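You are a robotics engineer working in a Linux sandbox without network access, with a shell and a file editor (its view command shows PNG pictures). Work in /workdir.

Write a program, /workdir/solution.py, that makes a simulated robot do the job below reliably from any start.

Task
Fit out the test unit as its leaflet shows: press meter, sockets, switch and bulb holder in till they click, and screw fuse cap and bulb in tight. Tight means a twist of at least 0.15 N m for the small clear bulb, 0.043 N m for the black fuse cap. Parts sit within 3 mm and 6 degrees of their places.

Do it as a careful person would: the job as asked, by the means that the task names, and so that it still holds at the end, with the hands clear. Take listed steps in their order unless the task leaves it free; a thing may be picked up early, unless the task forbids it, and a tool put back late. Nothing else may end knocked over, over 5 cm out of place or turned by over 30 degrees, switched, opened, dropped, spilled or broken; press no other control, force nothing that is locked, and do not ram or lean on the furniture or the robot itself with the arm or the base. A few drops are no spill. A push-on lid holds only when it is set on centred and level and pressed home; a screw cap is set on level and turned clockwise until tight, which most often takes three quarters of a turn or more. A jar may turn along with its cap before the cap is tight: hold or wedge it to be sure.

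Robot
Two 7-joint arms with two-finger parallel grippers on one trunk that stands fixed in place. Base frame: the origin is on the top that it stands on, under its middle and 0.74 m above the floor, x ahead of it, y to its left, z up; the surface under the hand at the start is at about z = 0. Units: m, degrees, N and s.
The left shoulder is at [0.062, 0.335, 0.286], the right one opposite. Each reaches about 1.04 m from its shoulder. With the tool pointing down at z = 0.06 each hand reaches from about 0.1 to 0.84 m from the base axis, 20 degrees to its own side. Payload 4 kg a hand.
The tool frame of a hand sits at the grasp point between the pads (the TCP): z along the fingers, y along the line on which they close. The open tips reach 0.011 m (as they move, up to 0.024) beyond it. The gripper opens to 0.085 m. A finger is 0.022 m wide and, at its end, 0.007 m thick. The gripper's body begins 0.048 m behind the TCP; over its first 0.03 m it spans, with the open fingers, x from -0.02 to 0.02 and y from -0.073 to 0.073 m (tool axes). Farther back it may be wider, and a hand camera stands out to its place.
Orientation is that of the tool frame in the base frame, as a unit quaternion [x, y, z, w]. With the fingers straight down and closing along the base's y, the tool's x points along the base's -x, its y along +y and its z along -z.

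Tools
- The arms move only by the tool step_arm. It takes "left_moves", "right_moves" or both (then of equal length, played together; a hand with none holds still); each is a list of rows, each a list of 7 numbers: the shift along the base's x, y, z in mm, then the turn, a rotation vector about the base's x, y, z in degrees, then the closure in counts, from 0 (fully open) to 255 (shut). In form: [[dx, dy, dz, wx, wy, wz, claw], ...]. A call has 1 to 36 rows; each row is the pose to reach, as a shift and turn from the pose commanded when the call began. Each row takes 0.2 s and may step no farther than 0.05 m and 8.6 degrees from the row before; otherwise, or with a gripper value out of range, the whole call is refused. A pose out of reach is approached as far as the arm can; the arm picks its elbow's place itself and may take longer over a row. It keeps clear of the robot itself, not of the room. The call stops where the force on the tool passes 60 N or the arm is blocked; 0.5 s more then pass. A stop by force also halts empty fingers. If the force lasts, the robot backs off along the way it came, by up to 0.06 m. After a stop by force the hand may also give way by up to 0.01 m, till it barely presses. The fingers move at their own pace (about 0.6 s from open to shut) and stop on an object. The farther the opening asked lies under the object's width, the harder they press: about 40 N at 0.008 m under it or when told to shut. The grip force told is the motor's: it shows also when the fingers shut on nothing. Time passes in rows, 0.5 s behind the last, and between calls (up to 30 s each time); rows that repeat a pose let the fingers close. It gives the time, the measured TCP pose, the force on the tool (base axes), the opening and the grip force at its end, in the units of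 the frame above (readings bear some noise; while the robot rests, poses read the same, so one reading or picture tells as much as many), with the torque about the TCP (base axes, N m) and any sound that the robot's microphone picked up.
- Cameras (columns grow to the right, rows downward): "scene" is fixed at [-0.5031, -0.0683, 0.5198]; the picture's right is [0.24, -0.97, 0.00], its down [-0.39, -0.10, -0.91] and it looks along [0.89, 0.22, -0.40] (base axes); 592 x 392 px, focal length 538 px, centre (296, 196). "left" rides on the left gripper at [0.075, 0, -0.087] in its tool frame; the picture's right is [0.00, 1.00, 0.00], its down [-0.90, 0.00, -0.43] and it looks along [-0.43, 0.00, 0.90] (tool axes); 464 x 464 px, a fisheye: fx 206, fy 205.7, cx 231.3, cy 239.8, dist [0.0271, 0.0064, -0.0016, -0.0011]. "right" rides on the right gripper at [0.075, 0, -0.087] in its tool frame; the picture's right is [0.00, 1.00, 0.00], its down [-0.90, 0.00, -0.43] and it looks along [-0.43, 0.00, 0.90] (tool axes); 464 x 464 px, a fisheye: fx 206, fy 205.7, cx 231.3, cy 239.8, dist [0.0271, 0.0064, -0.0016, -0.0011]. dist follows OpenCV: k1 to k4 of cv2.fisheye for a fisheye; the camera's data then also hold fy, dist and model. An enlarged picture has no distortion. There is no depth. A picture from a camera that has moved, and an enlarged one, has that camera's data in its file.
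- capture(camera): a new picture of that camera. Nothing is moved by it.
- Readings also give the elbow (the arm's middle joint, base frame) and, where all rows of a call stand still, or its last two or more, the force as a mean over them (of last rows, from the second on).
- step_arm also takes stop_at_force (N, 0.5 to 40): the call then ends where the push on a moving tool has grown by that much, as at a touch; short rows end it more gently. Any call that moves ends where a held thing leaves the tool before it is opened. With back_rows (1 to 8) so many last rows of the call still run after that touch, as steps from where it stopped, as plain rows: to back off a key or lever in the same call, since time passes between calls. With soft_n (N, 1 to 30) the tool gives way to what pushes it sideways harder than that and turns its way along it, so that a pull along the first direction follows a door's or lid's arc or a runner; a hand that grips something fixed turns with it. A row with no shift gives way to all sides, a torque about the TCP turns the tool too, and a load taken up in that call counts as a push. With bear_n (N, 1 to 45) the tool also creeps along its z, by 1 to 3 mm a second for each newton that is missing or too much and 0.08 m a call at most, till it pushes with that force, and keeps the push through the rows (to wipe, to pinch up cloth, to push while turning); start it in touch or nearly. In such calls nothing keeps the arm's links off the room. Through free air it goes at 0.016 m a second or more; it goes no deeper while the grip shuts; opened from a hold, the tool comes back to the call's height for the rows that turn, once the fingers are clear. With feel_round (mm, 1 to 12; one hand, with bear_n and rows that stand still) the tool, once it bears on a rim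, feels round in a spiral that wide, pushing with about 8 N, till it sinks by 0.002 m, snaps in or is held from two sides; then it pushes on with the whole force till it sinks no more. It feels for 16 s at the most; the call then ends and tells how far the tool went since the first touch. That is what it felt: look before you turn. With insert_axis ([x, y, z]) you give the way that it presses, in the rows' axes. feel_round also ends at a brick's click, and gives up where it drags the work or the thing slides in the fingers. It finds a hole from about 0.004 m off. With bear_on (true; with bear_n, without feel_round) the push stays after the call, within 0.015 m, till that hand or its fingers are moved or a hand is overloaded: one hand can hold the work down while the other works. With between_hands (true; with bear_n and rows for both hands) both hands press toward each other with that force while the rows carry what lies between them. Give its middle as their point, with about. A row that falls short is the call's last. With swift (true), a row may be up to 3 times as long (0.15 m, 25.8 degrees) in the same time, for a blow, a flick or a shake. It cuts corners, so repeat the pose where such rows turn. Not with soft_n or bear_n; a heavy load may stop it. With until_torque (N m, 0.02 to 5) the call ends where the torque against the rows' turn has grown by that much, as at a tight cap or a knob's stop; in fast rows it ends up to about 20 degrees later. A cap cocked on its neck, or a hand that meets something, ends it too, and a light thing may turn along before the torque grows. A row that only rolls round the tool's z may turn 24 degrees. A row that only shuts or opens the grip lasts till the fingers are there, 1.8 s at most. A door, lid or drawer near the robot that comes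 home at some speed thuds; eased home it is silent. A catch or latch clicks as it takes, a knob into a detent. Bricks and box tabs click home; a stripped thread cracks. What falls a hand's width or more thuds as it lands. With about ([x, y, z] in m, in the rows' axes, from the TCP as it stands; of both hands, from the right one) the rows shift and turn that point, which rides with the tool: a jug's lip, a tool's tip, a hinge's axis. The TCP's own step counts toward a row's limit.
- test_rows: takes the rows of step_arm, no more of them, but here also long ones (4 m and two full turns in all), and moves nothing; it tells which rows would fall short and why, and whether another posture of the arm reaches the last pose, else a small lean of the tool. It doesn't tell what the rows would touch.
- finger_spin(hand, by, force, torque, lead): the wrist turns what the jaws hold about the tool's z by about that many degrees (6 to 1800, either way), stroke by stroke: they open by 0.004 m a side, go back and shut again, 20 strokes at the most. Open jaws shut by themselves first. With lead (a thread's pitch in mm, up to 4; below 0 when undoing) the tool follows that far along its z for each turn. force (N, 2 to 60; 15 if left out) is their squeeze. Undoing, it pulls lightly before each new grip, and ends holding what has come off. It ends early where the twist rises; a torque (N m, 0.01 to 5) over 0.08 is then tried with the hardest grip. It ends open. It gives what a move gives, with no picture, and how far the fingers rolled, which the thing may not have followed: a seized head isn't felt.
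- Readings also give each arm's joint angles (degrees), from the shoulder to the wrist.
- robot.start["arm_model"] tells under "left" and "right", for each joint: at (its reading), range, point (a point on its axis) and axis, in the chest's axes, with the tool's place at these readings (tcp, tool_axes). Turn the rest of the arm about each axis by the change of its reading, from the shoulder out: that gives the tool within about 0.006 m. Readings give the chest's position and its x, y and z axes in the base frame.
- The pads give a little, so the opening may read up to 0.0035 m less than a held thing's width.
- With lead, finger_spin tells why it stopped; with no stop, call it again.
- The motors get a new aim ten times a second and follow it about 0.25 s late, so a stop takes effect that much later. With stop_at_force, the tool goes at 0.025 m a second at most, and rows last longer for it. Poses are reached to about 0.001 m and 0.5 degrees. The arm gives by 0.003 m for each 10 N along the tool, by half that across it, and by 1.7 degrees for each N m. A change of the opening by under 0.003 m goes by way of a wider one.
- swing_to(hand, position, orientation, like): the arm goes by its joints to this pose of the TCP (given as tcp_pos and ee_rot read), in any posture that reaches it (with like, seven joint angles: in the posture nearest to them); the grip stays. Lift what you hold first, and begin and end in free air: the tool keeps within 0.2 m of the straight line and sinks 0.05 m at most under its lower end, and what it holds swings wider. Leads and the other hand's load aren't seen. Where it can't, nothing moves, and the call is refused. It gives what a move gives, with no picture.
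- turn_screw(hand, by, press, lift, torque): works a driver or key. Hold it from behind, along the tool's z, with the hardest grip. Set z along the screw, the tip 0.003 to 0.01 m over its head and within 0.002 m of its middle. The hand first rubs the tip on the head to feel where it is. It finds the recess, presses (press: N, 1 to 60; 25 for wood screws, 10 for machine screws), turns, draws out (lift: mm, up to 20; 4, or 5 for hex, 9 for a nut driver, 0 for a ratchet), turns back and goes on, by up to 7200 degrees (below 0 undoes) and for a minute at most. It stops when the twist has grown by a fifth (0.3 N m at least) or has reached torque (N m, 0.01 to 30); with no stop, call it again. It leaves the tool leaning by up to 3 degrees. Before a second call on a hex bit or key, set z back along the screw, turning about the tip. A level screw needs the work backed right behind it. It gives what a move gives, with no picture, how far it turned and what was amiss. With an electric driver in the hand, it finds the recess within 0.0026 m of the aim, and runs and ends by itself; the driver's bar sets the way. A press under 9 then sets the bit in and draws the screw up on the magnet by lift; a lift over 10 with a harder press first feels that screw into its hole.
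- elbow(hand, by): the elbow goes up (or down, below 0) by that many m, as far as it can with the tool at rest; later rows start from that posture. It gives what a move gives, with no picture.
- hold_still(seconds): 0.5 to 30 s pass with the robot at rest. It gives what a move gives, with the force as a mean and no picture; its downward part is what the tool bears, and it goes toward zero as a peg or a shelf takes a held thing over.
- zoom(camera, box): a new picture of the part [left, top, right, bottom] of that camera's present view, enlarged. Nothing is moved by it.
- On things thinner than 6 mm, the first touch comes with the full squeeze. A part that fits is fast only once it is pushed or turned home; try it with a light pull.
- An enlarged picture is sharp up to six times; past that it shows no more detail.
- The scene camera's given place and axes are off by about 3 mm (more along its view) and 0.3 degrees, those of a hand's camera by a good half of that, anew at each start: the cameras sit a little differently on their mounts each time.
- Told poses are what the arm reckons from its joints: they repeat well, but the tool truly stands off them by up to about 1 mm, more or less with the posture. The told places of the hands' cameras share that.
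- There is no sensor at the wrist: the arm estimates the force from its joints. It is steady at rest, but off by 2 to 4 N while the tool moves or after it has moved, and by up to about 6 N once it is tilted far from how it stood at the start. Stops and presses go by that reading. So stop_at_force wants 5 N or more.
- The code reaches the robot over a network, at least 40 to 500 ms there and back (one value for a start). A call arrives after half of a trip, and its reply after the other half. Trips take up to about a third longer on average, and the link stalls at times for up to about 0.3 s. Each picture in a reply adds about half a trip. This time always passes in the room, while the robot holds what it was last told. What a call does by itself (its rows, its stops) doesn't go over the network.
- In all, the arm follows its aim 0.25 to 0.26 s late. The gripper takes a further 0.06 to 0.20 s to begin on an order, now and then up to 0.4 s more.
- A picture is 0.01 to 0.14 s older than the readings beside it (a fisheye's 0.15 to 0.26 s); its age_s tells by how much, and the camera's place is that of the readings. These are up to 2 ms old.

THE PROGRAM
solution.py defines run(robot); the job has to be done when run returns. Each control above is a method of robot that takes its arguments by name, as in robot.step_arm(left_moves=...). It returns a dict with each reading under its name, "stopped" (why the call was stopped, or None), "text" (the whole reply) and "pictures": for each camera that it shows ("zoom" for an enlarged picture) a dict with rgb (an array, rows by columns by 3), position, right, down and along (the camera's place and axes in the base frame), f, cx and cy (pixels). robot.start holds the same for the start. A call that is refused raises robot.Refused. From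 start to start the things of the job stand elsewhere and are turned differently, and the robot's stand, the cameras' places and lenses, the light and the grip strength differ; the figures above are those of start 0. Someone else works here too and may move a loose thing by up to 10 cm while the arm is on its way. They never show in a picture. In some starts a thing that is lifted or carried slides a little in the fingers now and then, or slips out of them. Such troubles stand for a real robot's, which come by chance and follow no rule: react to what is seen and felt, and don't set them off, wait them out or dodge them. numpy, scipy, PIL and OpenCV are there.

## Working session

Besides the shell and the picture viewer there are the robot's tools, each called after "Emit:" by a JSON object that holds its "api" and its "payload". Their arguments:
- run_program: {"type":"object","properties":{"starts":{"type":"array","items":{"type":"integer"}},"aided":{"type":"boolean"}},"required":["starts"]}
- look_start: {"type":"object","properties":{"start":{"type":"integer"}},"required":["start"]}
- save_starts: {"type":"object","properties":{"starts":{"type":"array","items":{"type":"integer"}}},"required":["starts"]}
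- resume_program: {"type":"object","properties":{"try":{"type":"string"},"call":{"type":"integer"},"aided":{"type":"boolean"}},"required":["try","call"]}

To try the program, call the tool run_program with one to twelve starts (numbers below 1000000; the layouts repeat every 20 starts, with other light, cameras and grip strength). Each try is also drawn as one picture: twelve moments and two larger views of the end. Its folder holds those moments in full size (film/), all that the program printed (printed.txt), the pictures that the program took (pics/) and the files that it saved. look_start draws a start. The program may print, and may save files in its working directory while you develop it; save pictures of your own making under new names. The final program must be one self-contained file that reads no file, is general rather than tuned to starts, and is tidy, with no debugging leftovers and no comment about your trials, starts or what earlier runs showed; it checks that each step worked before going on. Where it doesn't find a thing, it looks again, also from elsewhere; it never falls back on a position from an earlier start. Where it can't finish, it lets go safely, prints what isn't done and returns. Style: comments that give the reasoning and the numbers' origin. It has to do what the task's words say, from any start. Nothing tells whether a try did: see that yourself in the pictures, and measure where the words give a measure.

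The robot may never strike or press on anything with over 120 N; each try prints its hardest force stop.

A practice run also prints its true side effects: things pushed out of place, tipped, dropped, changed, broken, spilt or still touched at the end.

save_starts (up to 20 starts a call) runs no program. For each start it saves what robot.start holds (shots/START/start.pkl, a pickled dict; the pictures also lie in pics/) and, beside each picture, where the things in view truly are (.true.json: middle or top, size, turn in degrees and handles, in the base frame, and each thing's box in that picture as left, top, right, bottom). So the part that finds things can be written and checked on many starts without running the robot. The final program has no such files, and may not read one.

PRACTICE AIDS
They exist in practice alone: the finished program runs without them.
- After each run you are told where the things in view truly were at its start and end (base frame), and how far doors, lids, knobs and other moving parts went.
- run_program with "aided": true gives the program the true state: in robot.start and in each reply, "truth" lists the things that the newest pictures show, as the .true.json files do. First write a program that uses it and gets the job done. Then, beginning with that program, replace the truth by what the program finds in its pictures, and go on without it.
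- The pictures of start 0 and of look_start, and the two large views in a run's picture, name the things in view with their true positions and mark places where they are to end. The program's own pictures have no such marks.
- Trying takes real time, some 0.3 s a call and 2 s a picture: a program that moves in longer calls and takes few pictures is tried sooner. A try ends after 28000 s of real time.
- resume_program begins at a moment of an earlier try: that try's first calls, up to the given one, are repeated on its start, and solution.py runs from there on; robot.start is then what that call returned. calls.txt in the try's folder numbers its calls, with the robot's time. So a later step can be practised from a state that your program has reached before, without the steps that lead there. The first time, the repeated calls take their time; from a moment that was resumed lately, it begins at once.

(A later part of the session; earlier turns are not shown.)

```bash
cd /workdir && cat src/10_head.py src/20_shapes.py src/25_models.py
```

```text
"""Fit out the test unit as its leaflet shows.

The leaflet's steps are: meter, both sockets, switch, fuse cap, bulb holder, bulb.

Everything on the table is known by a model made of convex solids. The same models serve to
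find things in the hand cameras' pictures, to measure their poses by their outlines, and to keep
the hands off them. A part that can't go straight from where it lies to its place is first set
down somewhere better. Just before a part goes in, it and the unit are measured from one camera
pose, so that the errors of the arm drop out.

Lengths are in mm, angles in degrees. A pose is a 4 x 4 matrix, in the base frame unless its name
says otherwise.
"""
import contextlib
import copy
import itertools
import re
from collections import namedtuple
from functools import cached_property, lru_cache

import cv2
import numpy as np
from numpy.linalg import inv, norm
from scipy.ndimage import gaussian_filter1d, maximum_filter, minimum_filter
from scipy.spatial import ConvexHull
from scipy.spatial.transform import Rotation


class Setback(Exception):
    """A step didn't work out; its text says how that showed."""


# ------------------------------------------------------------------------------------------ poses

UP = np.array([0.0, 0.0, 1.0])


def pose(x=0.0, y=0.0, z=0.0, yaw=0.0, pitch=0.0, roll=0.0):
    """A frame at (x, y, z), turned about z, then about its new y, then about its new x."""
    frame = np.eye(4)
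    frame[:3, :3] = Rotation.from_euler("ZYX", [yaw, pitch, roll], degrees=True).as_matrix()
    frame[:3, 3] = x, y, z
    return frame


def apply(frame, points):
    return np.asarray(points, float) @ frame[:3, :3].T + frame[:3, 3]


def shifted(frame, shift):
    new = frame.copy()
    new[:3, 3] += shift
    return new


def moved(frame, step):
    """The frame shifted by step[:3] and turned about its own origin by the vector step[3:]."""
    new = shifted(frame, step[:3])
    new[:3, :3] = Rotation.from_rotvec(step[3:], degrees=True).as_matrix() @ frame[:3, :3]
    return new


def step_between(start, end):
    """The step for which moved(start, step) is end."""
    turn = Rotation.from_matrix(end[:3, :3] @ start[:3, :3].T).as_rotvec(degrees=True)
    return np.r_[end[:3, 3] - start[:3, 3], turn]


def heading_of(vector):
    return np.degrees(np.arctan2(vector[1], vector[0]))


def tilt_of(frame):
    return np.degrees(np.arccos(np.clip(frame[2, 2], -1, 1)))


def wrapped(angle):
    return (angle + 180) % 360 - 180


def unit_length(vectors):
    return vectors / (norm(vectors, axis=-1, keepdims=True) + 1e-12)


# pose(x, y, z, yaw, pitch) @ DOWNWARD is a hand whose fingers point down, whose camera lies toward
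# yaw, and which leans by pitch to the camera's side.
DOWNWARD = pose(roll=180)


# ----------------------------------------------------------------------------------------- shapes

# Typical RGB values of faces that look upward. They are only compared in log colour and against
# the table in the same picture, so brightness and colour cast don't matter.
TABLE = (62, 80, 98)
BLACK = (46, 49, 52)
WHITE = (170, 176, 175)
BEIGE = (167, 167, 151)
GREEN = (73, 94, 83)
RED = (148, 48, 45)
BRASS = (155, 133, 62)
PALE_BLUE = (105, 127, 143)
GLASS = (110, 119, 120)
CREAM = (140, 143, 132)
STEEL = (125, 142, 155)
WOOD = (129, 105, 73)
BROWN = (36, 27, 17)
GREY = (85, 88, 88)
PAPER = (170, 172, 170)


class Solid:
    """A convex piece of a model: the hull of some corners, grown by the radius of its edges."""

    def __init__(self, corners, colour=BLACK, rounding=0.0):
        self.corners = np.array(corners, float)
        self.colour, self.rounding, self.sunk = colour, rounding, 0.0
        self.centre = (self.corners.min(0) + self.corners.max(0)) / 2
        self.radius = norm(self.corners - self.centre, axis=1).max() + 2 * rounding
        hull = ConvexHull(self.corners)
        self.planes = np.unique(hull.equations.round(5), axis=0) - [0, 0, 0, rounding]
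        normals = hull.equations[:, :3]
        creases = [(np.delete(hull.simplices[i], k), (i, j))
                   for i, around in enumerate(hull.neighbors) for k, j in enumerate(around)
                   if i < j and normals[i] @ normals[j] < 0.9999]
        self.edges = self.corners[np.array([ends for ends, _ in creases])]
        self.flanks = normals[np.array([faces for _, faces in creases])]

    @cached_property
    def wire(self):
        """Points along the edges. Two convex solids can't meet unless an edge of one does."""
        spacing = max(2, self.radius / 20)
        return np.vstack([self.corners] + [np.linspace(a, b, int(norm(b - a) / spacing) + 2)[1:-1]
                                           for a, b in self.edges if norm(b - a) > 2 * spacing])

    def outline(self, eye, spacing):
        """Evenly spaced points of the outline seen from eye, and the way outward at each."""
        sight = unit_length(eye - self.edges[:, 0])
        on_outline = np.einsum("efk,ek->ef", self.flanks, sight).prod(1) < 0
        start = self.edges[on_outline, 0]
        along = self.edges[on_outline, 1] - start
        lengths = norm(np.cross(along, sight[on_outline]), axis=1)
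        ends = np.cumsum(lengths)
        marks = np.arange(spacing / 2, lengths.sum(), spacing)
        edge = np.searchsorted(ends, marks)
        points = start[edge] + along[edge] * (1 - (ends[edge] - marks) / lengths[edge])[:, None]
        outward = unit_length(np.cross(along[edge], eye - points))
        outward *= np.sign(np.sum(outward * (points - self.centre), 1))[:, None]
        return points + self.rounding * outward, outward

    def entry(self, eye, rays):
        """How far each ray from eye goes till it enters the solid; infinite if it doesn't."""
        reach = np.full(len(rays), np.inf, np.float32)
        to_centre = self.centre - eye
        near = np.flatnonzero(to_centre @ to_centre - (rays @ to_centre) ** 2 < self.radius ** 2)
        rate = self.planes[:, :3] @ rays[near].T + 1e-12
        crossing = -(self.planes[:, :3] @ eye + self.planes[:, 3])[:, None] / rate
        enters = np.where(rate < 0, crossing, 0).max(0)
        leaves = np.where(rate > 0, crossing, np.inf).min(0)
        reach[near] = np.where((0 < enters) & (enters < leaves), enters, np.inf)
        return reach

    def distance(self, points):
        """A lower bound of each point's distance from the solid, exact in front of a face."""
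        return (self.planes[:, :3] @ points.T + self.planes[:, 3:]).max(0)


def box(xs, ys, zs, colour=BLACK, rounding=0.0):
    spans = [(min(span) + rounding, max(span) - rounding) for span in (xs, ys, zs)]
    return Solid(list(itertools.product(*spans)), colour, rounding)


def block(width, depth, zs, colour=BLACK, at=(0, 0), rounding=0.0):
    return box((at[0] - width / 2, at[0] + width / 2), (at[1] - depth / 2, at[1] + depth / 2), zs,
               colour, rounding)


def turned(profile, colour=BLACK, at=(0, 0)):
    """A solid of revolution from pairs of diameter and height."""
    return Solid([(at[0] + d / 2 * np.cos(a), at[1] + d / 2 * np.sin(a), z)
                  for d, z in profile for a in np.radians(range(0, 360, 12))], colour)


def cylinder(diameter, zs, colour=BLACK, at=(0, 0)):
    return turned([(diameter, z) for z in zs], colour, at)


class Thing:
    """A model and where it is; pose is None while that isn't known.

    plain: whether it looks like its model. Other things only hide what is behind them.
    repeat: the turn about its axis after which it is the same again.
    fallen: how else than upright it can rest, as pairs of a tilt and a turn about its axis.
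    merit: how well it matched the picture in which it was recognised.
    """
    repeat, fallen, merit = 360, (), 0.0

    def __init__(self, name, solids, where=None, plain=True):
        self.name, self.solids, self.pose, self.plain = name, solids, where, plain
        self.corners = np.vstack([solid.corners for solid in solids])
        self.centre = (self.corners.min(0) + self.corners.max(0)) / 2
        self.radius = norm(self.corners - self.centre, axis=1).max() + 2
        self.spheres = np.array([[*solid.centre, solid.radius] for solid in solids])

    @property
    def middle(self):
        return apply(self.pose, self.centre)

    def at(self, where):
        twin = copy.copy(self)
        twin.pose = where
        return twin

    def resting(self, where, level=0.0):
        """The pose where, raised or lowered till the thing rests on that level."""
        foot = where[2, 3] if tilt_of(where) < 1 else apply(where, self.corners)[:, 2].min()
        return shifted(where, (level - foot) * UP)

    def gap(self, others, enough):
        """The least distance to any of the other things, but no more than enough."""
        least, middle = enough, self.middle
        for other in others:
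            if norm(middle - other.middle) > self.radius + other.radius + least:
                continue
            there = inv(other.pose) @ self.pose
            centres = apply(there, self.spheres[:, :3])
            for theirs in other.solids:
                for k in np.flatnonzero(theirs.distance(centres) - self.spheres[:, 3] < least):
                    mine = self.solids[k]
                    least = min(
                        least, theirs.distance(apply(there, mine.wire)).min() - mine.rounding,
                        mine.distance(apply(inv(there), theirs.wire)).min() - theirs.rounding)
        return least


# ----------------------------------------------------------------------------------------- models

# All sizes are measured from enlarged pictures. A model's origin is the middle of its foot. Seen
# from the unit's labelled front, its x points right and its y to the back.
PANEL = 56.0
METER_AT, HOLDER_AT = (-56, 34), (54, 32)
BLACK_AT, WHITE_AT, SWITCH_AT, FUSE_AT = (-70, -34), (-12, -34), (38, -34), (77, -34)
BULB_NEST, FUSE_NEST = (24, 0), (-30, 0)
STAND_TOP = 26.0


def cutout(width, depth, at):
    """A hole in the unit's 3 mm panel. Its outline lies on its walls, under a 0.7 mm chamfer."""
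    hole = block(width, depth, (PANEL, PANEL + 0.05), BLACK, at)
    walls = block(width, depth, (PANEL - 3, PANEL - 0.7), BLACK, at)
    hole.edges, hole.flanks, hole.sunk = walls.edges, walls.flanks * [-1, -1, 1], 5.0
    return hole


def socket(colour):
    rings = [cylinder(6.5, (29.3, 29.4), BRASS, (x, 0)) for x in (-9.5, 9.5)]
    bores = [cylinder(5.4, (29.4, 29.5), BLACK, (x, 0)) for x in (-9.5, 9.5)]
    return [block(34.7, 38.7, (20.2, 29.3), colour, rounding=1.1), block(28, 32, (2, 20.2)),
            *rings, *bores]


def wedge(width, section):
    return [Solid([(x, y, z) for x in (-width / 2, width / 2) for y, z in section], PAPER)]


UNIT = [block(200, 150, (0, PANEL), BEIGE, rounding=1.0),
        cutout(48.7, 36.7, METER_AT), cutout(28.7, 28.7, HOLDER_AT),
        cutout(28.7, 32.7, BLACK_AT), cutout(28.7, 32.7, WHITE_AT), cutout(14.7, 20.7, SWITCH_AT),
        cylinder(18, (PANEL, PANEL + 4), BLACK, FUSE_AT),
        block(190, 13, (PANEL, PANEL + 0.2), GREEN, (0, -63)),
        block(244, 24, (0, 4), BEIGE)]
STAND = [block(95.8, 47.8, (0, STAND_TOP), WOOD, rounding=0.4),
         cylinder(28, (STAND_TOP, STAND_TOP + 0.05), BROWN, BULB_NEST),
         cylinder(7.1, (STAND_TOP, STAND_TOP + 0.05), BROWN, FUSE_NEST)]
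# The leaflet's origin is the middle of its lower edge, from which it leans back on its easel.
LEAFLET = wedge(428, [(-1, 0), (136, 266), (146, 266), (192, 0)])
# It is recognised by its hem, with bare table before it.
LEAFLET_HEM = wedge(420, [(0, 0), (35, 66), (35, 0)]) + [block(480, 60, (0, 0.05), TABLE)]

# A part's first solid is the one to hold it by.
METER = [block(54.8, 42.8, (20, 29), rounding=0.9), block(48, 36, (2, 20)),
         block(40, 28, (29, 29.2), PALE_BLUE, (-3.5, 2)),
         cylinder(5.5, (29, 30), BRASS, (21.6, -14))]
SWITCH = [block(19, 25, (14.2, 23.3), rounding=1.6), block(14, 20, (2, 14.2)),
          block(11, 17, (23.3, 25.4), RED)]
FUSE_CAP = [turned([(17.2, 21.3), (17.2, 32), (14.3, 33.3)]), cylinder(5.1, (5, 21.3), GLASS),
            cylinder(5.1, (0.5, 5), GREY), cylinder(5, (5, 5.1), WHITE)]
HOLDER = [cylinder(39, (15.6, 38), WHITE), cylinder(42, (12, 15.6), WHITE),
          block(28, 28, (1.7, 12), WHITE), cylinder(32, (38, 38.05), GREY)]
BULB = [turned([(44.7 * np.cos(a), 51.5 + 22.35 * np.sin(a))
                for a in np.radians(range(-84, 85, 12))], GLASS),
        turned([(9.5, 0.4), (26.1, 8.7), (26.1, 24.4)], STEEL), cylinder(26.1, (24.4, 24.5), CREAM),
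        turned([(26.1, 24.5), (28.2, 36)], GLASS)]

Thread = namedtuple("Thread", "turns pitch torque")


class Part(Thing):
    """A thing to be fitted.

    seat: its pose in the unit's frame when it is home.
    perch: the same when it rests on its catches or on the start of its thread.
    rim: how far above the seat its foot enters the hole.
    bite: how far the fingers' tips go past the middle of its first solid.
    nest: for a part that hardly stands on its own, its pose in the stand's frame.
    spare: the solid to hold it by where the first is out of reach; by default the whole part.
    """

    def __init__(self, name, solids, seat, rim, repeat, fallen, bite, thread=None, nest=None,
                 spare=None):
        super().__init__(name, solids)
        self.seat, self.rim, self.repeat, self.fallen, self.bite = seat, rim, repeat, fallen, bite
        self.thread, self.nest, self.turned, self.fitted = thread, nest, 0.0, False
        self.perch = seat @ pose(z=thread.turns * thread.pitch if thread else 4)
        self.handles = solids[0], spare or Solid(self.corners, rounding=solids[0].rounding)


def parts_in_order():
    """The parts as the leaflet lists them.

    The bites keep the tips 2 mm above a flange's underside. The torques are twice what the task
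    asks, since the wrist's twist is only an estimate.
    """
    boxlike = [(80, 0), (80, 90), (180, 0)]
    return [
        Part("meter", METER, pose(*METER_AT, 36), 20, 360, boxlike + [(80, 180), (80, 270)], 2),
        Part("black socket", socket(BLACK), pose(*BLACK_AT, 36), 20, 180, boxlike, 2.5),
        Part("white socket", socket(WHITE), pose(*WHITE_AT, 36), 20, 180, boxlike, 2.5),
        Part("switch", SWITCH, pose(*SWITCH_AT, 42), 14, 180, boxlike, 2.5),
        Part("fuse cap", FUSE_CAP, pose(*FUSE_AT, 40), 20, 15, [(75, 0), (90, 0), (180, 0)], 4.5,
             Thread(2, 1.0, 0.09), pose(*FUSE_NEST, 6)),
        Part("bulb holder", HOLDER, pose(*HOLDER_AT, 44), 12, 90, [(94, 0), (94, 45), (180, 0)], 8),
        Part("bulb", BULB, pose(*HOLDER_AT, 60), 22, 15, [(78, 0)], 10,
             Thread(3, 3.63, 0.3), pose(*BULB_NEST, 4), spare=BULB[1])]


# The gripper's opening at some counts of its closure, and how far its tips then reach past the TCP.
OPENINGS = (0, 18.2, 34.8, 52, 85.3)
COUNTS = (255, 200, 150, 100, 0)
TIPS = (23.9, 24.1, 23.1, 20.6, 11.0)
PAD_CORNER = 5.0


def fingers(opening):
    """Each finger's 22 by 37.5 mm rubber pad, its grey flank toward the camera, and its back."""
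    tip, solids = np.interp(opening, OPENINGS, TIPS), []
    edge = [(11, tip - 37.5)] + [
        (11 - PAD_CORNER * (1 - np.cos(a)), tip - PAD_CORNER * (1 - np.sin(a)))
        for a in np.radians(range(0, 91, 15))]
    for side in (-1, 1):
        inner, rubber, outer, back = side * (opening / 2 + np.array([0, 1.65, 6.55, 14.5]))
        solids += [Solid([(s * x, y, z) for x, z in edge for s in (-1, 1) for y in (inner, outer)]),
                   Solid([(x + 0.05, y, z) for x, z in edge[:4] for y in (rubber, outer)], GREY),
                   box((-6, 6), (outer, back), (tip - 44, tip - 5))]
    return solids


@lru_cache(maxsize=None)
def hand_model(opening):
    """The gripper in its tool frame: fingers, their linkages, palm, body, plug, camera, mount."""
    tip, inner = np.interp(opening, OPENINGS, TIPS), opening / 2
    crank_y, crank_z = 65 + opening / 12, -69 - opening / 4.25
    linkage = [(inner + 1, tip - 40), (inner + 17, tip - 36), (inner + 33, tip - 44),
               (crank_y, crank_z + 5), (crank_y, crank_z - 7), (8, -80)]
    return Thing("hand", [
        *fingers(opening),
        *[Solid([(x, side * y, z) for x in (-19, 19) for y, z in linkage]) for side in (-1, 1)],
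        block(36, 84, (-100, -48)), cylinder(78, (-175, -95)),
        box((-55, -35), (-18, 18), (-122, -79)), box((62, 95), (-13, 13), (-118, -80)),
        box((36, 76), (-45, 45), (-165, -133))], np.eye(4), plain=False)


# The robot's fixed parts: the mast with its foot and plates, and the arms' columns.
TRUNK = Thing("trunk", [
    cylinder(100, (0, 40), GREY), block(72, 72, (40, 60)), cylinder(60, (60, 87)),
    Solid([(x, s * y, z) for x, y in ((-115, 37), (75, 28)) for s in (-1, 1) for z in (87, 110)]),
    Solid(apply(pose(z=110, pitch=-13.2), cylinder(34, (0, 600)).corners)),
    cylinder(104, (0, 340), WHITE, (60, 330)), cylinder(104, (0, 340), WHITE, (60, -330))],
    np.eye(4), plain=False)
# Upper arm, forearm, and from the wrist to the TCP, as robot.start["arm_model"] gives them.
UPPER_ARM, FOREARM, WRIST = 420.8, 314.4, 309.5
LINKS = [Thing("link", [cylinder(diameter, span, WHITE)], plain=False) for diameter, span in (
    (104, (-50, UPPER_ARM + 50)), (94, (-50, FOREARM + 45)), (84, (-45, WRIST - 165)))]
```

```bash
cd /workdir && cat src/30_vision.py src/35_search.py src/40_arm.py
```

```text
# ----------------------------------------------------------------------------------------- vision

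def log_colour(rgb):
    """Brightness and two hues on a log scale. Hue counts threefold, as shadows leave it alone."""
    red, green, blue = np.moveaxis(np.log(np.asarray(rgb, np.float32) + 12), -1, 0)
    return np.stack([(red + green + blue) / 3, 3 * (blue - red), 3 * (green - red)], -1)


def sample(image, pixels):
    pixels = pixels.astype(np.float32)
    return cv2.remap(image, pixels[..., 0], pixels[..., 1], cv2.INTER_LINEAR,
                     borderMode=cv2.BORDER_REPLICATE)


class View:
    """A picture and the pose of its camera (x right, y down, z along the view)."""

    def __init__(self, picture, camera):
        self.rgb = np.asarray(picture["rgb"], np.float32)
        self.camera, self.eye = camera, camera[:3, 3]
        self.focal = np.array([picture["f"], picture.get("fy", picture["f"])])
        self.centre = np.array([picture["cx"], picture["cy"]]) - 0.5
        self.size = np.array(self.rgb.shape[1::-1])
        self.fisheye = picture.get("model") == "fisheye"
        if self.fisheye:
            self.angles = np.linspace(0, 1.6, 400)
            self.radii = self.angles * np.polyval([*picture["dist"][::-1], 1], self.angles ** 2)

    def project(self, points):
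        local = (points - self.eye) @ self.camera[:3, :3]
        if self.fisheye:
            angle = np.arctan2(norm(local[..., :2], axis=-1), local[..., 2])
            flat = unit_length(local[..., :2]) * np.interp(angle, self.angles, self.radii)[..., None]
        else:
            flat = local[..., :2] / np.maximum(local[..., 2:], 1e-3)
        return self.centre + self.focal * flat

    def rays(self, pixels):
        flat = (pixels - self.centre) / self.focal
        radius = norm(flat, axis=-1, keepdims=True)
        angle = np.interp(radius, self.radii, self.angles) if self.fisheye else np.arctan(radius)
        local = np.concatenate([unit_length(flat) * np.sin(angle), np.cos(angle)], -1)
        return local @ self.camera[:3, :3].T

    def shows(self, pixels):
        """Whether pixels lie in the picture. A fisheye's rim can't be enlarged and is left out."""
        if self.fisheye:
            return norm(pixels - self.centre, axis=-1) < 0.46 * self.size[0]
        return np.all((pixels > 3) & (pixels < self.size - 4), -1)

    def shows_point(self, points):
        return self.shows(self.project(points))


def entries(things, eye, rays):
    """For each solid of the things (rows), how far each ray (columns) goes till it enters."""
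    rows = []
    for thing in things:
        local_eye, local_rays = apply(inv(thing.pose), eye), rays @ thing.pose[:3, :3]
        rows += [solid.entry(local_eye, local_rays) for solid in thing.solids]
    return np.array(rows)


def visible_outline(thing, others, eye):
    """Points of a thing's outlines that can be seen from eye against another colour.

    Gives the points, the way outward at each and the step in log colour to expect that way.
    """
    spacing = thing.radius / 40
    pieces = [solid.outline(apply(inv(thing.pose), eye), spacing) for solid in thing.solids]
    owner = np.repeat(np.arange(len(pieces)), [len(points) for points, _ in pieces])
    points = apply(thing.pose, np.vstack([points for points, _ in pieces]))
    outward = np.vstack([way for _, way in pieces]) @ thing.pose[:3, :3].T
    solids = [solid for each in [thing, *others] for solid in each.solids]
    # A ray that passes just outside an outline meets what hides it, or else its background.
    reach = entries([thing, *others], eye, unit_length(points + 0.2 * outward - eye))
    reach[owner, np.arange(len(points))] = np.inf
    slack = 0.7 + np.array([solid.sunk for solid in thing.solids])[owner]
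    opaque = [solid.colour != GLASS for solid in solids]
    seen = reach[opaque].min(0) > norm(points - eye, axis=1) - slack
    colours = log_colour([solid.colour for solid in solids] + [TABLE])
    step = colours[np.where(np.isfinite(reach.min(0)), reach.argmin(0), -1)] - colours[owner]
    keep = seen & (norm(step, axis=1) > 0.2)
    return points[keep], outward[keep], unit_length(step[keep])


def find_edges(view, pixels, normals, steps, span):
    """How many pixels along each normal the expected colour step lies, and whether it was found."""
    offsets = np.arange(-round(span) - 4, round(span) + 4.1, 0.5)
    line = pixels[:, None] + normals[:, None] * offsets[:, None]
    aside = (normals[:, ::-1] * [-1, 1])[:, None]
    profile = np.mean([sample(view.rgb, line + k * aside) for k in range(-2, 3)], 0)
    slope = 2 * gaussian_filter1d(log_colour(profile), 2, axis=1, order=1)
    strength = np.einsum("nsk,nk->ns", slope, steps)
    peak = (strength >= np.roll(strength, 1, 1)) & (strength > np.roll(strength, -1, 1))
    peak &= (strength > 0.02) & (strength > 0.4 * norm(slope, axis=2)) & (abs(offsets) <= span + 1)
    merit = peak * np.sqrt(abs(strength)) * np.exp(-0.5 * (offsets / span) ** 2)
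    found = offsets[merit.argmax(1)]
    # A lens blurs light, not log colour, so the edge's exact place is taken from linear values.
    rise = norm(gaussian_filter1d((profile / 255) ** 2.2, 1.5, axis=1, order=1), axis=2)
    for _ in range(3):
        weight = rise ** 2 * np.exp(-0.5 * ((offsets - found[:, None]) / 1.5) ** 2) + 1e-20
        found = weight @ offsets / weight.sum(1)
    return found, peak.any(1)


def fit(thing, view, others, freedom, spans=(3, 1.5, 0.8, 0.5), expected=None):
    """The pose at which a thing's outlines lie on the edges in a picture.

    freedom: how far the pose may be off the expected one (by default thing.pose): along and about
        the base's axes, or a 6 x 6 matrix whose columns are such steps.
    spans: how far from the outline edges are sought, round by round.
    Gives the pose and the share of the outline that was found where the pose puts it.
    """
    freedom = np.diag(freedom) if np.ndim(freedom) == 1 else freedom
    expected = thing.pose if expected is None else expected
    where, share = thing.pose, 0.0
    for span in spans:
        points, outward, steps = visible_outline(thing.at(where), others, view.eye)
        shown = view.shows_point(points)
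        points, outward, steps = points[shown], outward[shown], steps[shown]
        if len(points) < 20:
            return where, 0.0
        pixels = view.project(points)
        along = view.project(points + 0.1 * np.cross(outward, unit_length(points - view.eye)))
        normals = unit_length((along - pixels)[:, ::-1] * [-1, 1])
        per_mm = np.sum((view.project(points + 0.1 * outward) - pixels) * normals, 1) / 0.1
        normals, per_mm = normals * np.sign(per_mm)[:, None], abs(per_mm)
        pixel_span = max(span * np.median(per_mm), 2.5)
        gaps, found = find_edges(view, pixels, normals, steps, pixel_span)
        lever = np.radians(np.cross(points - where[:3, 3], outward))
        slopes, left = (np.c_[outward, lever] * per_mm[:, None])[found], gaps[found]
        # Least squares with Cauchy weights. Neighbouring edge points err together, so each counts
        # as if it were uncertain by 3 pixels against the freedom.
        design, wanted = slopes @ freedom, left + slopes @ step_between(expected, where)
        for width in (1, 0.5, 0.3, 0.3):
            weighted = design.T / (1 + (left / (width * pixel_span)) ** 2) / 3 ** 2
            amounts = np.linalg.solve(weighted @ design + np.eye(6), weighted @ wanted)
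            left = wanted - design @ amounts
        where = moved(expected, freedom @ amounts)
        share = np.sum(abs(left) < 0.8 * pixel_span) / len(points)
    return where, share


# ------------------------------------------------------------------------------------ recognition

# Shadows and shading change brightness, so it counts for less when areas are compared.
AREA_WEIGHTS = np.float32([0.7, 1, 1])


def render(things, eye, rays):
    """For a grid of rays: the colour that they meet, how far off, and whether on a plain thing."""
    reach = entries(things, eye, rays.reshape(-1, 3)).reshape(-1, *rays.shape[:2])
    colours = log_colour([solid.colour for thing in things for solid in thing.solids])
    plain = np.array([thing.plain for thing in things for _ in thing.solids])
    first, depth = reach.argmin(0), reach.min(0)
    # The light comes from above: upright faces are about half as bright as level ones.
    slopes = np.gradient(rays * np.minimum(depth, 1e4)[..., None], axis=(0, 1))
    shade = (1 - abs(unit_length(np.cross(*slopes))[..., 2:])) * [0.65, 0, 0]
    return (colours[first] - shade) * AREA_WEIGHTS, depth, plain[first] & np.isfinite(depth)


def squared(colours):
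    return np.sum(colours ** 2, -1)


def leeway(thing, shift, turn):
    """The freedom for fitting a resting thing. One that lies on its side may also tip and roll."""
    lying = 20 < tilt_of(thing.pose) < 160
    return [shift, shift, 1.0] + [4.0 if lying else 0.2] * 2 + [turn]


class Patch:
    """A picture laid out on a level square, beside what the known things would show there."""

    def __init__(self, view, known, centre, reach, cell):
        self.view, self.eye, self.known = view, view.eye, known
        self.centre, self.cell = np.array(centre, float), cell
        self.half = int(reach / cell)
        marks = cell * np.arange(-self.half, self.half + 1)
        self.points = self.centre + np.stack(np.meshgrid(marks, marks, [0.0]), -1)[:, :, 0]
        self.rays = unit_length(self.points - self.eye)
        pixels = view.project(self.points)
        blur = 0.4 * np.median(norm(np.diff(pixels, axis=0), axis=-1))
        self.seen = log_colour(sample(cv2.GaussianBlur(view.rgb, (0, 0), blur), pixels))
        self.seen *= AREA_WEIGHTS
        self.expected, self.depth, plain = render(known, self.eye, self.rays)
        # Things measured from elsewhere may show 3 mm off, so their borders tell nothing.
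        border, brightness = 2 * int(3 / cell + 0.5) + 1, self.expected[..., 0]
        even = maximum_filter(brightness, border) - minimum_filter(brightness, border) < 0.1
        self.valid = even & plain & view.shows(pixels)
        self.heights = self.eye[2] + self.depth * self.rays[..., 2]
        # The table is the only large blue thing, and serves as the picture's colour reference.
        off_table = self.seen - log_colour(TABLE) * AREA_WEIGHTS
        blue = self.valid & (self.heights < 1) & (squared(off_table[..., 1:]) < 0.7 ** 2)
        cast = np.median(off_table[blue], 0) if blue.sum() > 50 else np.zeros(3, np.float32)
        self.seen -= cast
        self.bare = blue & (squared((off_table - cast)[..., 1:]) < 0.55 ** 2)
        self.surprise = squared(self.seen - self.expected)

    def explained(self, thing):
        """The share of the surprise in and around its outline that a thing does away with, and the
        share of the thing that is in sight."""
        colour, depth, covered = render([thing], self.eye, self.rays)
        shown = self.valid & (depth < self.depth)
        gain = np.sum((self.surprise - squared(self.seen - colour))[shown])
        around = self.valid & maximum_filter(shown, 7)
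        return gain / (self.surprise[around].sum() + 1), shown.sum() / max(covered.sum(), 1)

    def slide(self, thing):
        """The level shift with which a thing explains most: the share explained, and its pose."""
        way = apply(thing.pose, thing.corners) - self.eye
        cast = self.eye + way * ((self.centre[2] - self.eye[2]) / way[:, 2:]) - self.centre
        cells = (cast[:, 1::-1] / self.cell + self.half).astype(int)
        first, last = np.clip([cells.min(0) - 5, cells.max(0) + 6], 0, 2 * self.half)
        colour, _, covered = render([thing], self.eye,
                                    self.rays[first[0]:last[0] + 1, first[1]:last[1] + 1])
        # The sums of explained(), multiplied out so that they become correlations.
        counts = self.valid & (self.heights < thing.middle[2] + thing.radius)

        def correlate(image, template):
            return cv2.matchTemplate((image.T * counts.T).T.astype(np.float32),
                                     template.astype(np.float32), cv2.TM_CCORR)

        gain = (correlate(self.surprise - squared(self.seen), covered)
                + correlate(np.dstack([self.seen, counts]),
                            np.dstack([2 * colour, -squared(colour)]) * covered[..., None]))
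        share = gain / (correlate(self.surprise, maximum_filter(covered, 7))
                        + 0.2 * covered.sum() + 1)
        best = np.unravel_index(share.argmax(), share.shape)
        return share[best], shifted(thing.pose, np.r_[(best - first)[::-1] * self.cell, 0])

    def recognise(self, guesses, placed=()):
        """The merit, up to 1, of the best of some things, and that thing where it fits best.

        The guesses are slid into place first. Areas tell the things apart; edges tell by small
        details which way up and round they lie.
        """
        slid = sorted([(*self.slide(guess), guess) for guess in guesses], key=lambda each: -each[0])
        likely = [guess.at(where) for share, where, guess in slid[:8] if share > slid[0][0] - 0.15]
        results = []
        for thing in [*likely, *placed]:
            where, found = fit(thing, self.view, self.known, leeway(thing, 4, 8))
            explained, in_sight = self.explained(thing.at(where))
            results.append(((explained + found) / 2 * min(1, 0.5 + in_sight), thing.at(where)))
        return max(results, key=lambda each: each[0], default=(-1.0, None))

    def strange_spots(self):
        """The middle and radius of each area where table or panel don't look as expected."""
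        level = (self.heights < 1) | (abs(self.heights - PANEL) < 0.02)
        strange = minimum_filter(self.valid, 3) & level & ~self.bare & (self.surprise > 0.6 ** 2)
        count, labels = cv2.connectedComponents(maximum_filter(strange, 5).astype(np.uint8))
        for label in range(1, count):
            area = strange & (labels == label)
            if area.sum() * self.cell ** 2 > 80:  # a third of the fuse cap, the smallest part
                # A part's middle is about 15 mm above what it is seen against.
                rays = self.rays[area]
                points = self.eye + rays * (self.depth[area] + 15 / rays[:, 2])[:, None]
                middle = (points.min(0) + points.max(0)) / 2
                yield middle, norm(points - middle, axis=1).max()


# ------------------------------------------------------------------------------------------- arms

def camera_pose(picture):
    axes = np.column_stack([picture["right"], picture["down"], picture["along"]])
    return moved(np.eye(4), np.r_[1000 * np.array(picture["position"]),
                                  Rotation.from_matrix(axes).as_rotvec(degrees=True)])


class Arm:
    """One arm with its gripper and camera.

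    held: what it carries, posed in the tool frame.
    aim: the commanded tool pose, from which rows count. The true one scatters round it by 0.4 mm.
    """

    def __init__(self, robot, side):
        self.robot, self.side, self.reading = robot, side, robot.start
        self.closure, self.held, self.aim = 0, None, self.pose
        left = side == "left"
        self.shoulder = np.array([60, 330 if left else -330, 285.8])
        # The signs that turn the joints' readings into the angles used here, alike for both arms.
        self.senses = np.array([-1, 1, 1, 1, 1, 1, 1] if left else [1, 1, -1, 1, -1, 1, -1])
        # Ready, the hand is over the middle of the table and above the leaflet. Parked, the arm
        # stands upright on its column, where the other one passes under it.
        self.ready = np.array([-35 if left else 50, 19, 0, 79, 0, 82, 0])
        self.parked = np.array([5 if left else 50, -12, 0, 22, 0, 105, 0])
        self.hub = self.frames(self.ready)[-1]
        self.lens = robot.start["pictures"][side]
        self.told_mount = self.mount = inv(self.pose) @ camera_pose(self.lens)

    def read(self, name):
        return np.array(self.reading[f"{self.side}_{name}"], float)

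    @property
    def pose(self):
        turn = Rotation.from_quat(self.read("ee_rot")).as_rotvec(degrees=True)
        return moved(np.eye(4), np.r_[1000 * self.read("tcp_pos"), turn])

    @property
    def angles(self):
        return self.read("joint angles") * self.senses

    @property
    def width(self):
        return 1000 * float(self.read("gripper_width"))

    @property
    def hand(self):
        return hand_model(round(self.width))

    def frames(self, angles):
        """The frames at shoulder, elbow, wrist and TCP, each with z along the next link."""
        upper = pose(*self.shoulder, angles[0], angles[1])
        fore = upper @ pose(0, 0, UPPER_ARM, angles[2], angles[3])
        wrist = fore @ pose(0, 0, FOREARM, angles[4], angles[5])
        return upper, fore, wrist, wrist @ pose(0, 0, WRIST, angles[6] + 180)

    def links(self, angles):
        return [link.at(frame) for link, frame in zip(LINKS, self.frames(angles))]

    def body(self):
        return [self.hand.at(self.pose)] + self.links(self.angles)

    def angles_for(self, where, passing=False):
        """The joint angles for a tool pose with the elbow up; None near a limit or singularity.

        In passing, the arm may come nearer to these than where it is to work.
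        """
        slack = 5 * passing
        wrist = where[:3, 3] - WRIST * where[:3, 2] - self.shoulder
        span = norm(wrist)
        if not 258 - slack < span < 726 + slack:  # the elbow bent by 142 and by 18 degrees
            return None
        bend = np.arccos((span ** 2 - UPPER_ARM ** 2 - FOREARM ** 2) / (2 * UPPER_ARM * FOREARM))
        lean = np.arccos(wrist[2] / span) - np.arcsin(FOREARM * np.sin(bend) / span)
        heading, lean, bend = heading_of(wrist), np.degrees(lean), np.degrees(bend)
        rest = pose(yaw=heading, pitch=lean + bend)[:3, :3].T @ where[:3, :3]
        angles = np.array([heading, lean, 0, bend, heading_of(rest[:, 2]), tilt_of(rest),
                           -heading_of(rest[2])])
        fine = (abs(heading) < 150 + slack and lean > 5 - 4 * slack
                and abs(angles[4]) < 130 + slack and 10 - slack < angles[5] < 110 + slack)
        return angles if fine else None

    def act(self, control, **arguments):
        try:
            self.reading = getattr(self.robot, control)(**arguments)
        except self.robot.Refused as refusal:
            raise Setback(f"{control} was refused: {refusal}") from refusal
        self.aim = self.pose
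        return self.reading

    def follow(self, poses, **options):
        """Go through the poses, one a row. Tells whether the arm got to the last of them."""
        for first in range(0, len(poses), 22):  # less than half a turn a call
            start, batch = self.aim, poses[first:first + 22]
            rows = [[*step_between(start, where).tolist(), self.closure] for where in batch]
            reply = self.act("step_arm", **{f"{self.side}_moves": rows}, **options)
            off = step_between(batch[-1], self.pose)
            if "on the row's line" in reply["text"]:
                way = unit_length(np.array(rows[-1][:3]))
                self.aim = shifted(batch[-1], way * (way @ off[:3]))
            if reply["stopped"] or norm(off) > 6:
                return False
            # A little of each miss is believed, so that a lasting one wears off.
            self.aim = moved(batch[-1], 0.15 * off)
        return True

    def line(self, goal, stride=20.0, **options):
        step = step_between(self.aim, goal)
        rows = int(max(norm(step[:3]) / stride, norm(step[3:]) / 5)) + 1
        return self.follow([moved(self.aim, step * (k + 1) / rows) for k in range(rows)], **options)

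    def shift(self, way, stride=10.0, **options):
        return self.line(shifted(self.aim, way), stride, **options)

    def set_opening(self, opening):
        closure = int(round(np.interp(opening, OPENINGS, COUNTS)))
        if closure != self.closure:
            self.closure = closure
            self.follow([self.aim] * 2)

    def swing(self, angles):
        """Go to a posture by the joints. Where no way is found at once, it is taken in parts."""
        for parts in (1, 2, 3):
            try:
                for stage in np.linspace(self.angles, angles, parts + 1)[1:]:
                    goal = self.frames(stage)[-1]
                    self.act("swing_to", hand=self.side, position=(goal[:3, 3] / 1000).tolist(),
                             orientation=Rotation.from_matrix(goal[:3, :3]).as_quat().tolist(),
                             like=(stage * self.senses).tolist())
            except Setback:
                continue
            if norm(step_between(self.pose, goal)) < 20:
                return
            break
        raise Setback(f"the {self.side} arm didn't get where it was to swing")

    def raise_elbow(self):
        """The elbow drifts aside as the tool turns. This puts it back where it is planned for."""
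        planned = self.angles_for(self.pose)
        if planned is not None:
            off = self.frames(planned)[1][:3, 3] - self.frames(self.angles)[1][:3, 3]
            if norm(off) > 70:
                self.act("elbow", hand=self.side, by=float(off[2]) / 1000 + 0.02)

    def view(self, picture):
        return View(picture, camera_pose(picture) @ inv(self.told_mount) @ self.mount)

    def wide_view(self):
        """The geometry of the whole picture that the camera would take now."""
        return View(self.lens, self.pose @ self.mount)

    def capture(self):
        return self.view(self.robot.capture(camera=self.side)["pictures"][self.side])

    def zoom(self, point, radius):
        """An enlarged picture of a ball around a point; six times at most, as more adds nothing."""
        wide = self.wide_view()
        ball = unit_length(np.array(list(itertools.product((-1, 0, 1), repeat=3))))
        pixels = wide.project(point + radius * ball)
        side = np.clip(np.ptp(pixels, axis=0).max(), wide.size[0] / 6, wide.size[0] / 2)
        corner = np.clip((pixels.min(0) + pixels.max(0) - side) / 2, 0, wide.size - side)
        frame = [int(edge) for edge in (*corner, *(corner + side))]
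        return self.view(self.robot.zoom(camera=self.side, box=frame)["pictures"]["zoom"])

    def calibrate(self):
        """Find where the camera truly sits on the hand, from how it sees the open fingers."""
        hand = self.pose
        view = self.zoom(hand[:3, 3], 56)
        # Behind the black fingers lies blue table or something light: pale blue stands for both.
        backdrop = [Thing("backdrop", [block(900, 900, (60, 70), PALE_BLUE)], hand)]
        model = Thing("fingers", fingers(self.width))
        seen, share = max(
            (fit(model.at(hand @ pose(*offset)), view, backdrop, [4, 4, 4, 0, 0, 0],
                 (4, 3, 2, 1, 0.5), expected=hand)
             for offset in itertools.product((-2, 2), repeat=3)), key=lambda each: each[1])
        if share < 0.4:
            raise Setback(f"the {self.side} camera doesn't show its fingers")
        self.mount = inv(seen) @ hand @ self.mount


def strain(angles):
    """How awkward a posture is: each term reaches 1 some way before its joint's limit."""
    return np.sum(((angles[3:] - [85, 0, 60, 0]) / [60, 100, 55, 100]) ** 4)
```

```bash
cd /workdir && cat src/50_bench.py
```

```text
# -------------------------------------------------------------------------------------- the bench

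FREE = 12.0  # the distance kept from everything at travelling speed
LINK_SLACK = 25.0  # kept in addition by the links, whose place is only roughly known
OVERHEAD = 130.0  # a height of the TCP at which the fingers pass over any loose thing
RECOGNISED = 0.6  # the least merit with which a thing counts as found


class Bench:
    """What is known of the things on the table, and how the arms look at them and pass them.

    One arm works at a time, while the other is parked.
    """

    def __init__(self, robot):
        self.arms = [Arm(robot, "right"), Arm(robot, "left")]
        self.table = Thing("table", [block(4000, 4000, (-40, 0), TABLE)], np.eye(4))
        self.bare = np.empty((0, 2))  # the corners of the area that was seen to be table
        self.viewpoints = []
        self.unit, self.stand = Thing("unit", UNIT), Thing("stand", STAND)
        self.leaflet = Thing("leaflet", LEAFLET, plain=False)
        self.wall = Thing("wall", [box((-900, 900), (0, 900), (0, 1200), PAPER)], plain=False)
        self.parts = parts_in_order()

    def loose(self):
        return [self.stand] + [part for part in self.parts if not part.fitted]

    def missing(self):
        return [thing for thing in self.loose() if thing.pose is None]

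    def things(self, *but):
        """The things in the room whose places are known."""
        names = [thing.name for thing in but]
        return [thing for thing in (self.unit, self.stand, *self.parts, self.leaflet, TRUNK,
                                    self.wall, self.table)
                if thing.pose is not None and thing.name not in names]

    def scenery(self, *but):
        return self.things(*but) + self.arms[0].body() + self.arms[1].body()

    def past_edge(self, points):
        """How far points lie outside the area that was seen to be table."""
        sides = ConvexHull(self.bare).equations
        return (points[..., :2] @ sides[:, :2].T + sides[:, 2]).max(-1)

    # .................................................................................... moving

    def clearance(self, arm, where, carried, things, passing=False):
        """The least distance that an arm keeps at a tool pose, up to FREE; -1 if out of reach.

        carried: the hand and what it holds, posed in the tool frame.
        """
        angles = arm.angles_for(where, passing)
        if angles is None:
            return -1.0
        least = FREE
        for thing in carried:
            least = thing.at(where @ thing.pose).gap(things, least)
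        if least > 0:
            other = self.arms[arm is self.arms[0]]
            parked = other.links(other.parked)
            least = carried[0].at(where).gap(parked, least)
            tall = parked + [each for each in (self.leaflet, self.wall) if each.pose is not None]
            for link, more in zip(arm.links(angles), ([], [TRUNK], [TRUNK])):
                least = link.gap(tall + more, least + LINK_SLACK) - LINK_SLACK
        return least

    def route(self, arm, start, goal, carried, twist=0.0):
        """Tool poses, a row apart, on the shortest of a few ways that keeps clear; None if none.

        twist: the wrist's last joint at the start.
        """
        def state(where, near=0.0):
            # The wrist can't turn on past its limit, so yaw is counted from the arm's heading.
            turns = Rotation.from_matrix((where @ DOWNWARD)[:3, :3]).as_euler("ZYX", degrees=True)
            middle = heading_of(where[:3, 3] - arm.shoulder) + near
            return np.r_[where[:3, 3], middle + wrapped(turns[0] - middle), turns[1:]]

        def raised(end, height):
            return np.r_[end[:2], max(end[2], height), end[3:]]

        def over_hub(end, height):
            aside = end[3] - heading_of(end[:3] - arm.shoulder)
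            return np.r_[arm.hub[:2, 3], height, arm.ready[0] + aside, 0, 0]

        def rows(way):
            for one, two in zip(way, way[1:]):
                count = np.ceil(max(norm(two[:3] - one[:3]) / 30, abs(two - one)[3:].sum() / 7.5))
                for each in np.linspace(one, two, int(count) + 1)[1:]:
                    yield pose(*each) @ DOWNWARD

        first, last, things = state(start, -twist), state(goal), self.things()
        # If it can, the hand stays above wherever a loose thing may have been moved to.
        ways = []
        for floor in (OVERHEAD, 0):
            ways += sorted(
                ([first, raised(first, up), *middle, raised(last, down), last]
                 for height in (OVERHEAD, 180, 220, 270, 330)
                 for middle in ([], [over_hub(first, height), over_hub(last, height)])
                 for up, down in itertools.product({floor, height}, repeat=2)),
                key=lambda way: norm(np.diff(way, axis=0)[:, :3], axis=1).sum())
        # A hand that is already nearer to something than it should be may at least move away.
        needed = min(FREE - 3, self.clearance(arm, start, carried, things, True) - 0.5)
        for way in ways:
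            if all(self.clearance(arm, where, carried, things, True) >= min(needed + k, FREE - 3)
                   for k, where in enumerate(rows(way))):
                return list(rows(way))
        return None

    def travel(self, goal):
        arm = self.arm
        carried = [arm.hand, arm.held] if arm.held else [arm.hand]
        poses = self.route(arm, arm.aim, goal, carried, arm.angles[6])
        if poses is None:
            raise Setback("there is no clear way for the hand")
        if not arm.follow(poses):
            raise Setback(f"the hand was stopped on its way ({arm.reading['stopped']})")
        arm.raise_elbow()

    def withdraw(self):
        self.travel(self.arm.hub)

    def use(self, arm):
        if arm is not self.arm:
            self.withdraw()
            self.arm.swing(self.arm.parked)
            self.arm = arm
            arm.swing(arm.ready)

    def go_and_look(self, targets, slants, distance):
        """Bring a camera to where it sees some points, from the first slant that allows it."""
        centre, options = targets.mean(0), []
        things = [thing for thing in self.things() if norm(thing.middle - centre) > 15]
        for (rank, slant), azimuth in itertools.product(enumerate(slants), range(0, 360, 20)):
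            eye = apply(pose(*centre, azimuth, slant), distance * UP)
            reach = entries(things, eye, unit_length(targets - eye)).min(0)
            hidden = np.mean(reach < norm(targets - eye, axis=1) - 2)
            # Things show best against the table, and looking again helps only from elsewhere.
            cluttered = np.mean(eye[2] + reach * unit_length(targets - eye)[:, 2] > 1)
            stale = sum(norm(eye - used) < 150 and norm(centre - seen) < 30
                        for used, seen in self.viewpoints)
            cost = 20 * hidden + 3 * cluttered + 5 * stale + 4 * rank
            # Turned 60 degrees aside, the camera looks past its own fingers.
            for arm, aside in itertools.product(self.arms, (-60, 60)):
                where = pose(*eye, azimuth + aside) @ DOWNWARD @ pose(*-arm.mount[:3, 3])
                angles = arm.angles_for(where)
                if angles is not None and abs(angles[6]) < 130:
                    way = norm(step_between(arm.pose, where)) / 300 if arm is self.arm else 4
                    options.append((cost + strain(angles) + way, arm, where, eye))
        for _, arm, where, eye in sorted(options, key=lambda option: option[0]):
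            if (self.clearance(arm, where, [arm.hand], self.things()) >= FREE
                    and self.route(arm, arm.hub, where, [arm.hand])):
                self.viewpoints.append((eye, centre))
                self.use(arm)
                self.travel(where)
                return True
        return False

    # ................................................................................... looking

    def overview(self, view, level=0.0, cell=2.5):
        """A wide picture as a patch under the camera. It also shows how far the table goes."""
        patch = Patch(view, self.scenery(), [*view.eye[:2], level], 1.3 * view.eye[2], cell)
        # Only areas 40 mm wide count: the floor and the next bench have small blue things too.
        seen = patch.eye + (patch.rays * patch.depth[..., None])[
            minimum_filter(patch.bare, int(40 / cell), mode="constant")]
        points = np.vstack([self.bare, seen[:, :2]])
        if len(points) > 100:
            self.bare = points[ConvexHull(points).vertices]
        return patch

    def refine(self, thing, around=None, radius=None, shift=3.0, turn=3.0):
        """Measure a thing anew from where the camera is. Tells whether it is still there."""
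        view = self.arm.zoom(thing.middle if around is None else around, radius or thing.radius + 8)
        expected = thing.pose
        if tilt_of(expected) < 3 and abs(expected[2, 3]) < 3:  # it stands on the table
            expected = pose(*expected[:2, 3], 0, heading_of(expected[:3, 0]))
        where, share = fit(thing, view, self.scenery(thing), leeway(thing, shift, turn),
                           (1.3 * shift, shift, shift / 2, 0.8, 0.5), expected)
        if share > 0.45:
            thing.pose = where
        return share > 0.45

    def find_unit(self):
        """Find the unit from above, and the leaflet behind it. The wall is behind the leaflet."""
        def best(patch, guesses):
            return max((patch.slide(guess) for guess in guesses), key=lambda each: each[0])

        view = self.arm.capture()
        self.unit.pose = None
        patch = self.overview(view, PANEL, 4.0)
        self.unit.pose = best(patch, [self.unit.at(pose(*view.eye[:2], 0, yaw))
                                      for yaw in range(0, 360, 5)])[1]
        if not self.refine(self.unit, shift=8):
            self.unit.pose = None
            return False
        hem, behind = Thing("leaflet", LEAFLET_HEM), self.unit.pose @ pose(y=150)
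        patch = Patch(view, self.scenery(), behind[:3, 3], 380, 4.0)
        share, hem.pose = best(patch, [hem.at(behind @ pose(yaw=yaw)) for yaw in range(-20, 21, 2)])
        if share < 0.3:
            return False
        self.leaflet.pose = fit(hem, view, self.scenery(), [20, 20, 0, 0, 0, 3], (16, 10, 6, 4))[0]
        rear = apply(inv(self.unit.pose) @ self.leaflet.pose, self.leaflet.corners)[:, 1].max()
        self.wall.pose = self.unit.pose @ pose(y=rear)
        return True

    def guesses(self, thing, centre, attitudes):
        """The poses in which a thing could rest on what is under a point."""
        ground = [each for each in (self.table, self.unit, self.stand)
                  if each.pose is not None and each is not thing]
        level = 100 - entries(ground, np.r_[centre[:2], 100], -UP[None]).min()
        for tilt, spin in attitudes:
            for yaw in range(0, 360 if tilt % 180 else thing.repeat, 15):
                where = pose(*centre, yaw, tilt) @ pose(yaw=spin) @ pose(*-thing.centre)
                yield thing.at(thing.resting(where, level))

    def in_holes(self, centre):
        """The parts that could sit near a point in their own holes, in the unit or the stand."""
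        holes = [(part, host, hole) for part in self.parts if not part.fitted for host, hole in (
            (self.unit, part.seat), (self.unit, part.perch), (self.stand, part.nest))]
        placed = [part.at(host.pose @ hole) for part, host, hole in holes
                  if hole is not None and host.pose is not None]
        return [part for part in placed if norm((part.middle - centre)[:2]) < 25]

    def identify(self, centre, radius, hunches=()):
        """Find out from an enlarged picture which loose thing is at a point, and how it lies."""
        view, loose = self.arm.zoom(centre, radius + 20), self.loose()
        patch = Patch(view, self.scenery(), centre, radius + 30, max(1.0, (radius + 30) / 55))
        merit, found = patch.recognise(
            [guess for thing in loose for guess in self.guesses(thing, centre, [(0, 0)])],
            [*hunches, *self.in_holes(centre)])
        fallen = patch.recognise(
            [guess for thing in loose if merit < 0.8 or thing.name == found.name
             for guess in self.guesses(thing, centre, thing.fallen)])
        # Of the many fallen poses one may match a little better by chance.
        if fallen[0] - 0.04 > merit:
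            merit, found = fallen
        thing = next(thing for thing in loose if thing.name == found.name)
        if merit < RECOGNISED or (
                thing.pose is not None and merit < thing.merit and not self.is_gone(thing)):
            return False
        thing.pose, thing.merit = found.pose, merit
        return True

    def is_gone(self, thing, view=None):
        """Whether a picture plainly shows that a thing is no longer where it was."""
        if not self.arm.wide_view().shows_point(thing.middle):
            return False
        view = view or self.arm.zoom(thing.middle, thing.radius + 20)
        others = self.scenery(thing)
        explained, in_sight = Patch(view, others, thing.middle, 2 * thing.radius, 1.5).explained(thing)
        return (in_sight > 0.5 and explained < 0.1
                and fit(thing, view, others, leeway(thing, 3, 3), (4, 3, 1.5, 0.5))[1] < 0.45)

    def scan(self):
        """Take a wide picture, forget what it shows to be gone, and identify what is new in it.

        Gives the places that look strange and where nothing was recognised.
        """
        view, puzzles = self.arm.capture(), []
        for thing in self.loose():
            if thing.pose is not None and self.is_gone(thing, view) and self.is_gone(thing):
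                thing.pose = None
        # Each thing that is recognised leaves the rest of the picture easier to tell apart.
        for _ in range(16):
            spots = [(centre, radius) for centre, radius in self.overview(view).strange_spots()
                     if radius < 130 and self.past_edge(centre) < 15
                     and all(norm(centre - other) > 15 for other in puzzles)]
            if not spots:
                break
            centre, radius = min(spots, key=lambda spot: norm(spot[0] - view.eye))
            if not self.identify(centre, radius):
                puzzles.append(centre)
        return puzzles

    def search(self):
        """Look over the table, from here and then at what is puzzling or hidden, till all is found."""
        grid = itertools.product(range(-200, 801, 20), range(-800, 801, 20), [10.0])
        unseen = np.array([point for point in grid if norm(point) < 850])
        for thing in self.things(*self.parts):
            for solid in thing.solids:
                unseen = unseen[solid.distance(apply(inv(thing.pose), unseen)) > 5]
        puzzles, visited = [], []
        for _ in range(16):
            puzzles += self.scan()
            if not self.missing():
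                return
            view = self.arm.wide_view()
            reach = norm(unseen - view.eye, axis=1)
            in_sight = entries(self.scenery(), view.eye, unit_length(unseen - view.eye)).min(0) > reach
            # Beyond 45 degrees from the vertical a small part is easily overlooked.
            unseen = unseen[~(in_sight & view.shows_point(unseen) & (reach < 1.4 * view.eye[2]))]
            while True:
                left = unseen[self.past_edge(unseen) < 20]
                if puzzles:
                    targets = puzzles.pop(0)[None]
                    if any(norm(targets - other) < 30 for other in visited):
                        continue
                    visited.append(targets)
                elif len(left):
                    # Parts are laid out around the unit, so hidden places near it come first.
                    close = norm(left[:, None] - left, axis=2) < 70
                    best = (close @ np.exp(-norm(left - self.unit.middle, axis=1) / 150)).argmax()
                    targets = left[close[best]]
                    unseen = unseen[norm(unseen - left[best], axis=1) >= 70]
                else:
                    return
                if self.go_and_look(targets, (20, 35, 5), 350):
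                    break

    def get_ready(self):
        """Bring both arms into a known posture, calibrate their cameras and find everything."""
        for arm in self.arms:
            # A swing may sink by 50 mm, and the leaflet stands 265 mm high.
            arm.shift(max(0, 350 - arm.pose[2, 3]) * UP, 20)
        right, left = self.arms
        left.calibrate()
        left.swing(left.parked)
        right.swing(right.ready)
        right.calibrate()
        for turn in (0, 20, -15, 35):
            if turn:
                right.swing(right.ready + [turn, 0, 0, 0, 0, 0, 0])
            if self.find_unit():
                self.search()
                return
        raise Setback("the test unit and its leaflet were not found")

    def inspect(self, part):
        """Make sure of a part from close by, and measure what stands near it from the same place.

        A slanted view also shows how a foot is turned under a wider top.
        """
        if part.pose is None:
            self.search()
        if part.pose is None:
            raise Setback("it was not found")
        self.go_and_look(apply(part.pose, part.corners), (50, 35, 15), 300)
        centre, hunch, part.pose = part.middle, part.at(part.pose), None
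        self.identify(centre, part.radius, [hunch])
        if part.pose is not None:
            for thing in [self.unit, *self.loose()]:
                if thing is not part and thing.pose is not None and part.gap([thing], 30) < 30:
                    self.refine(thing)
        self.scan()
        if part.pose is None or norm(part.middle - centre) > 30:
            raise Setback("it is no longer where it was seen")
```

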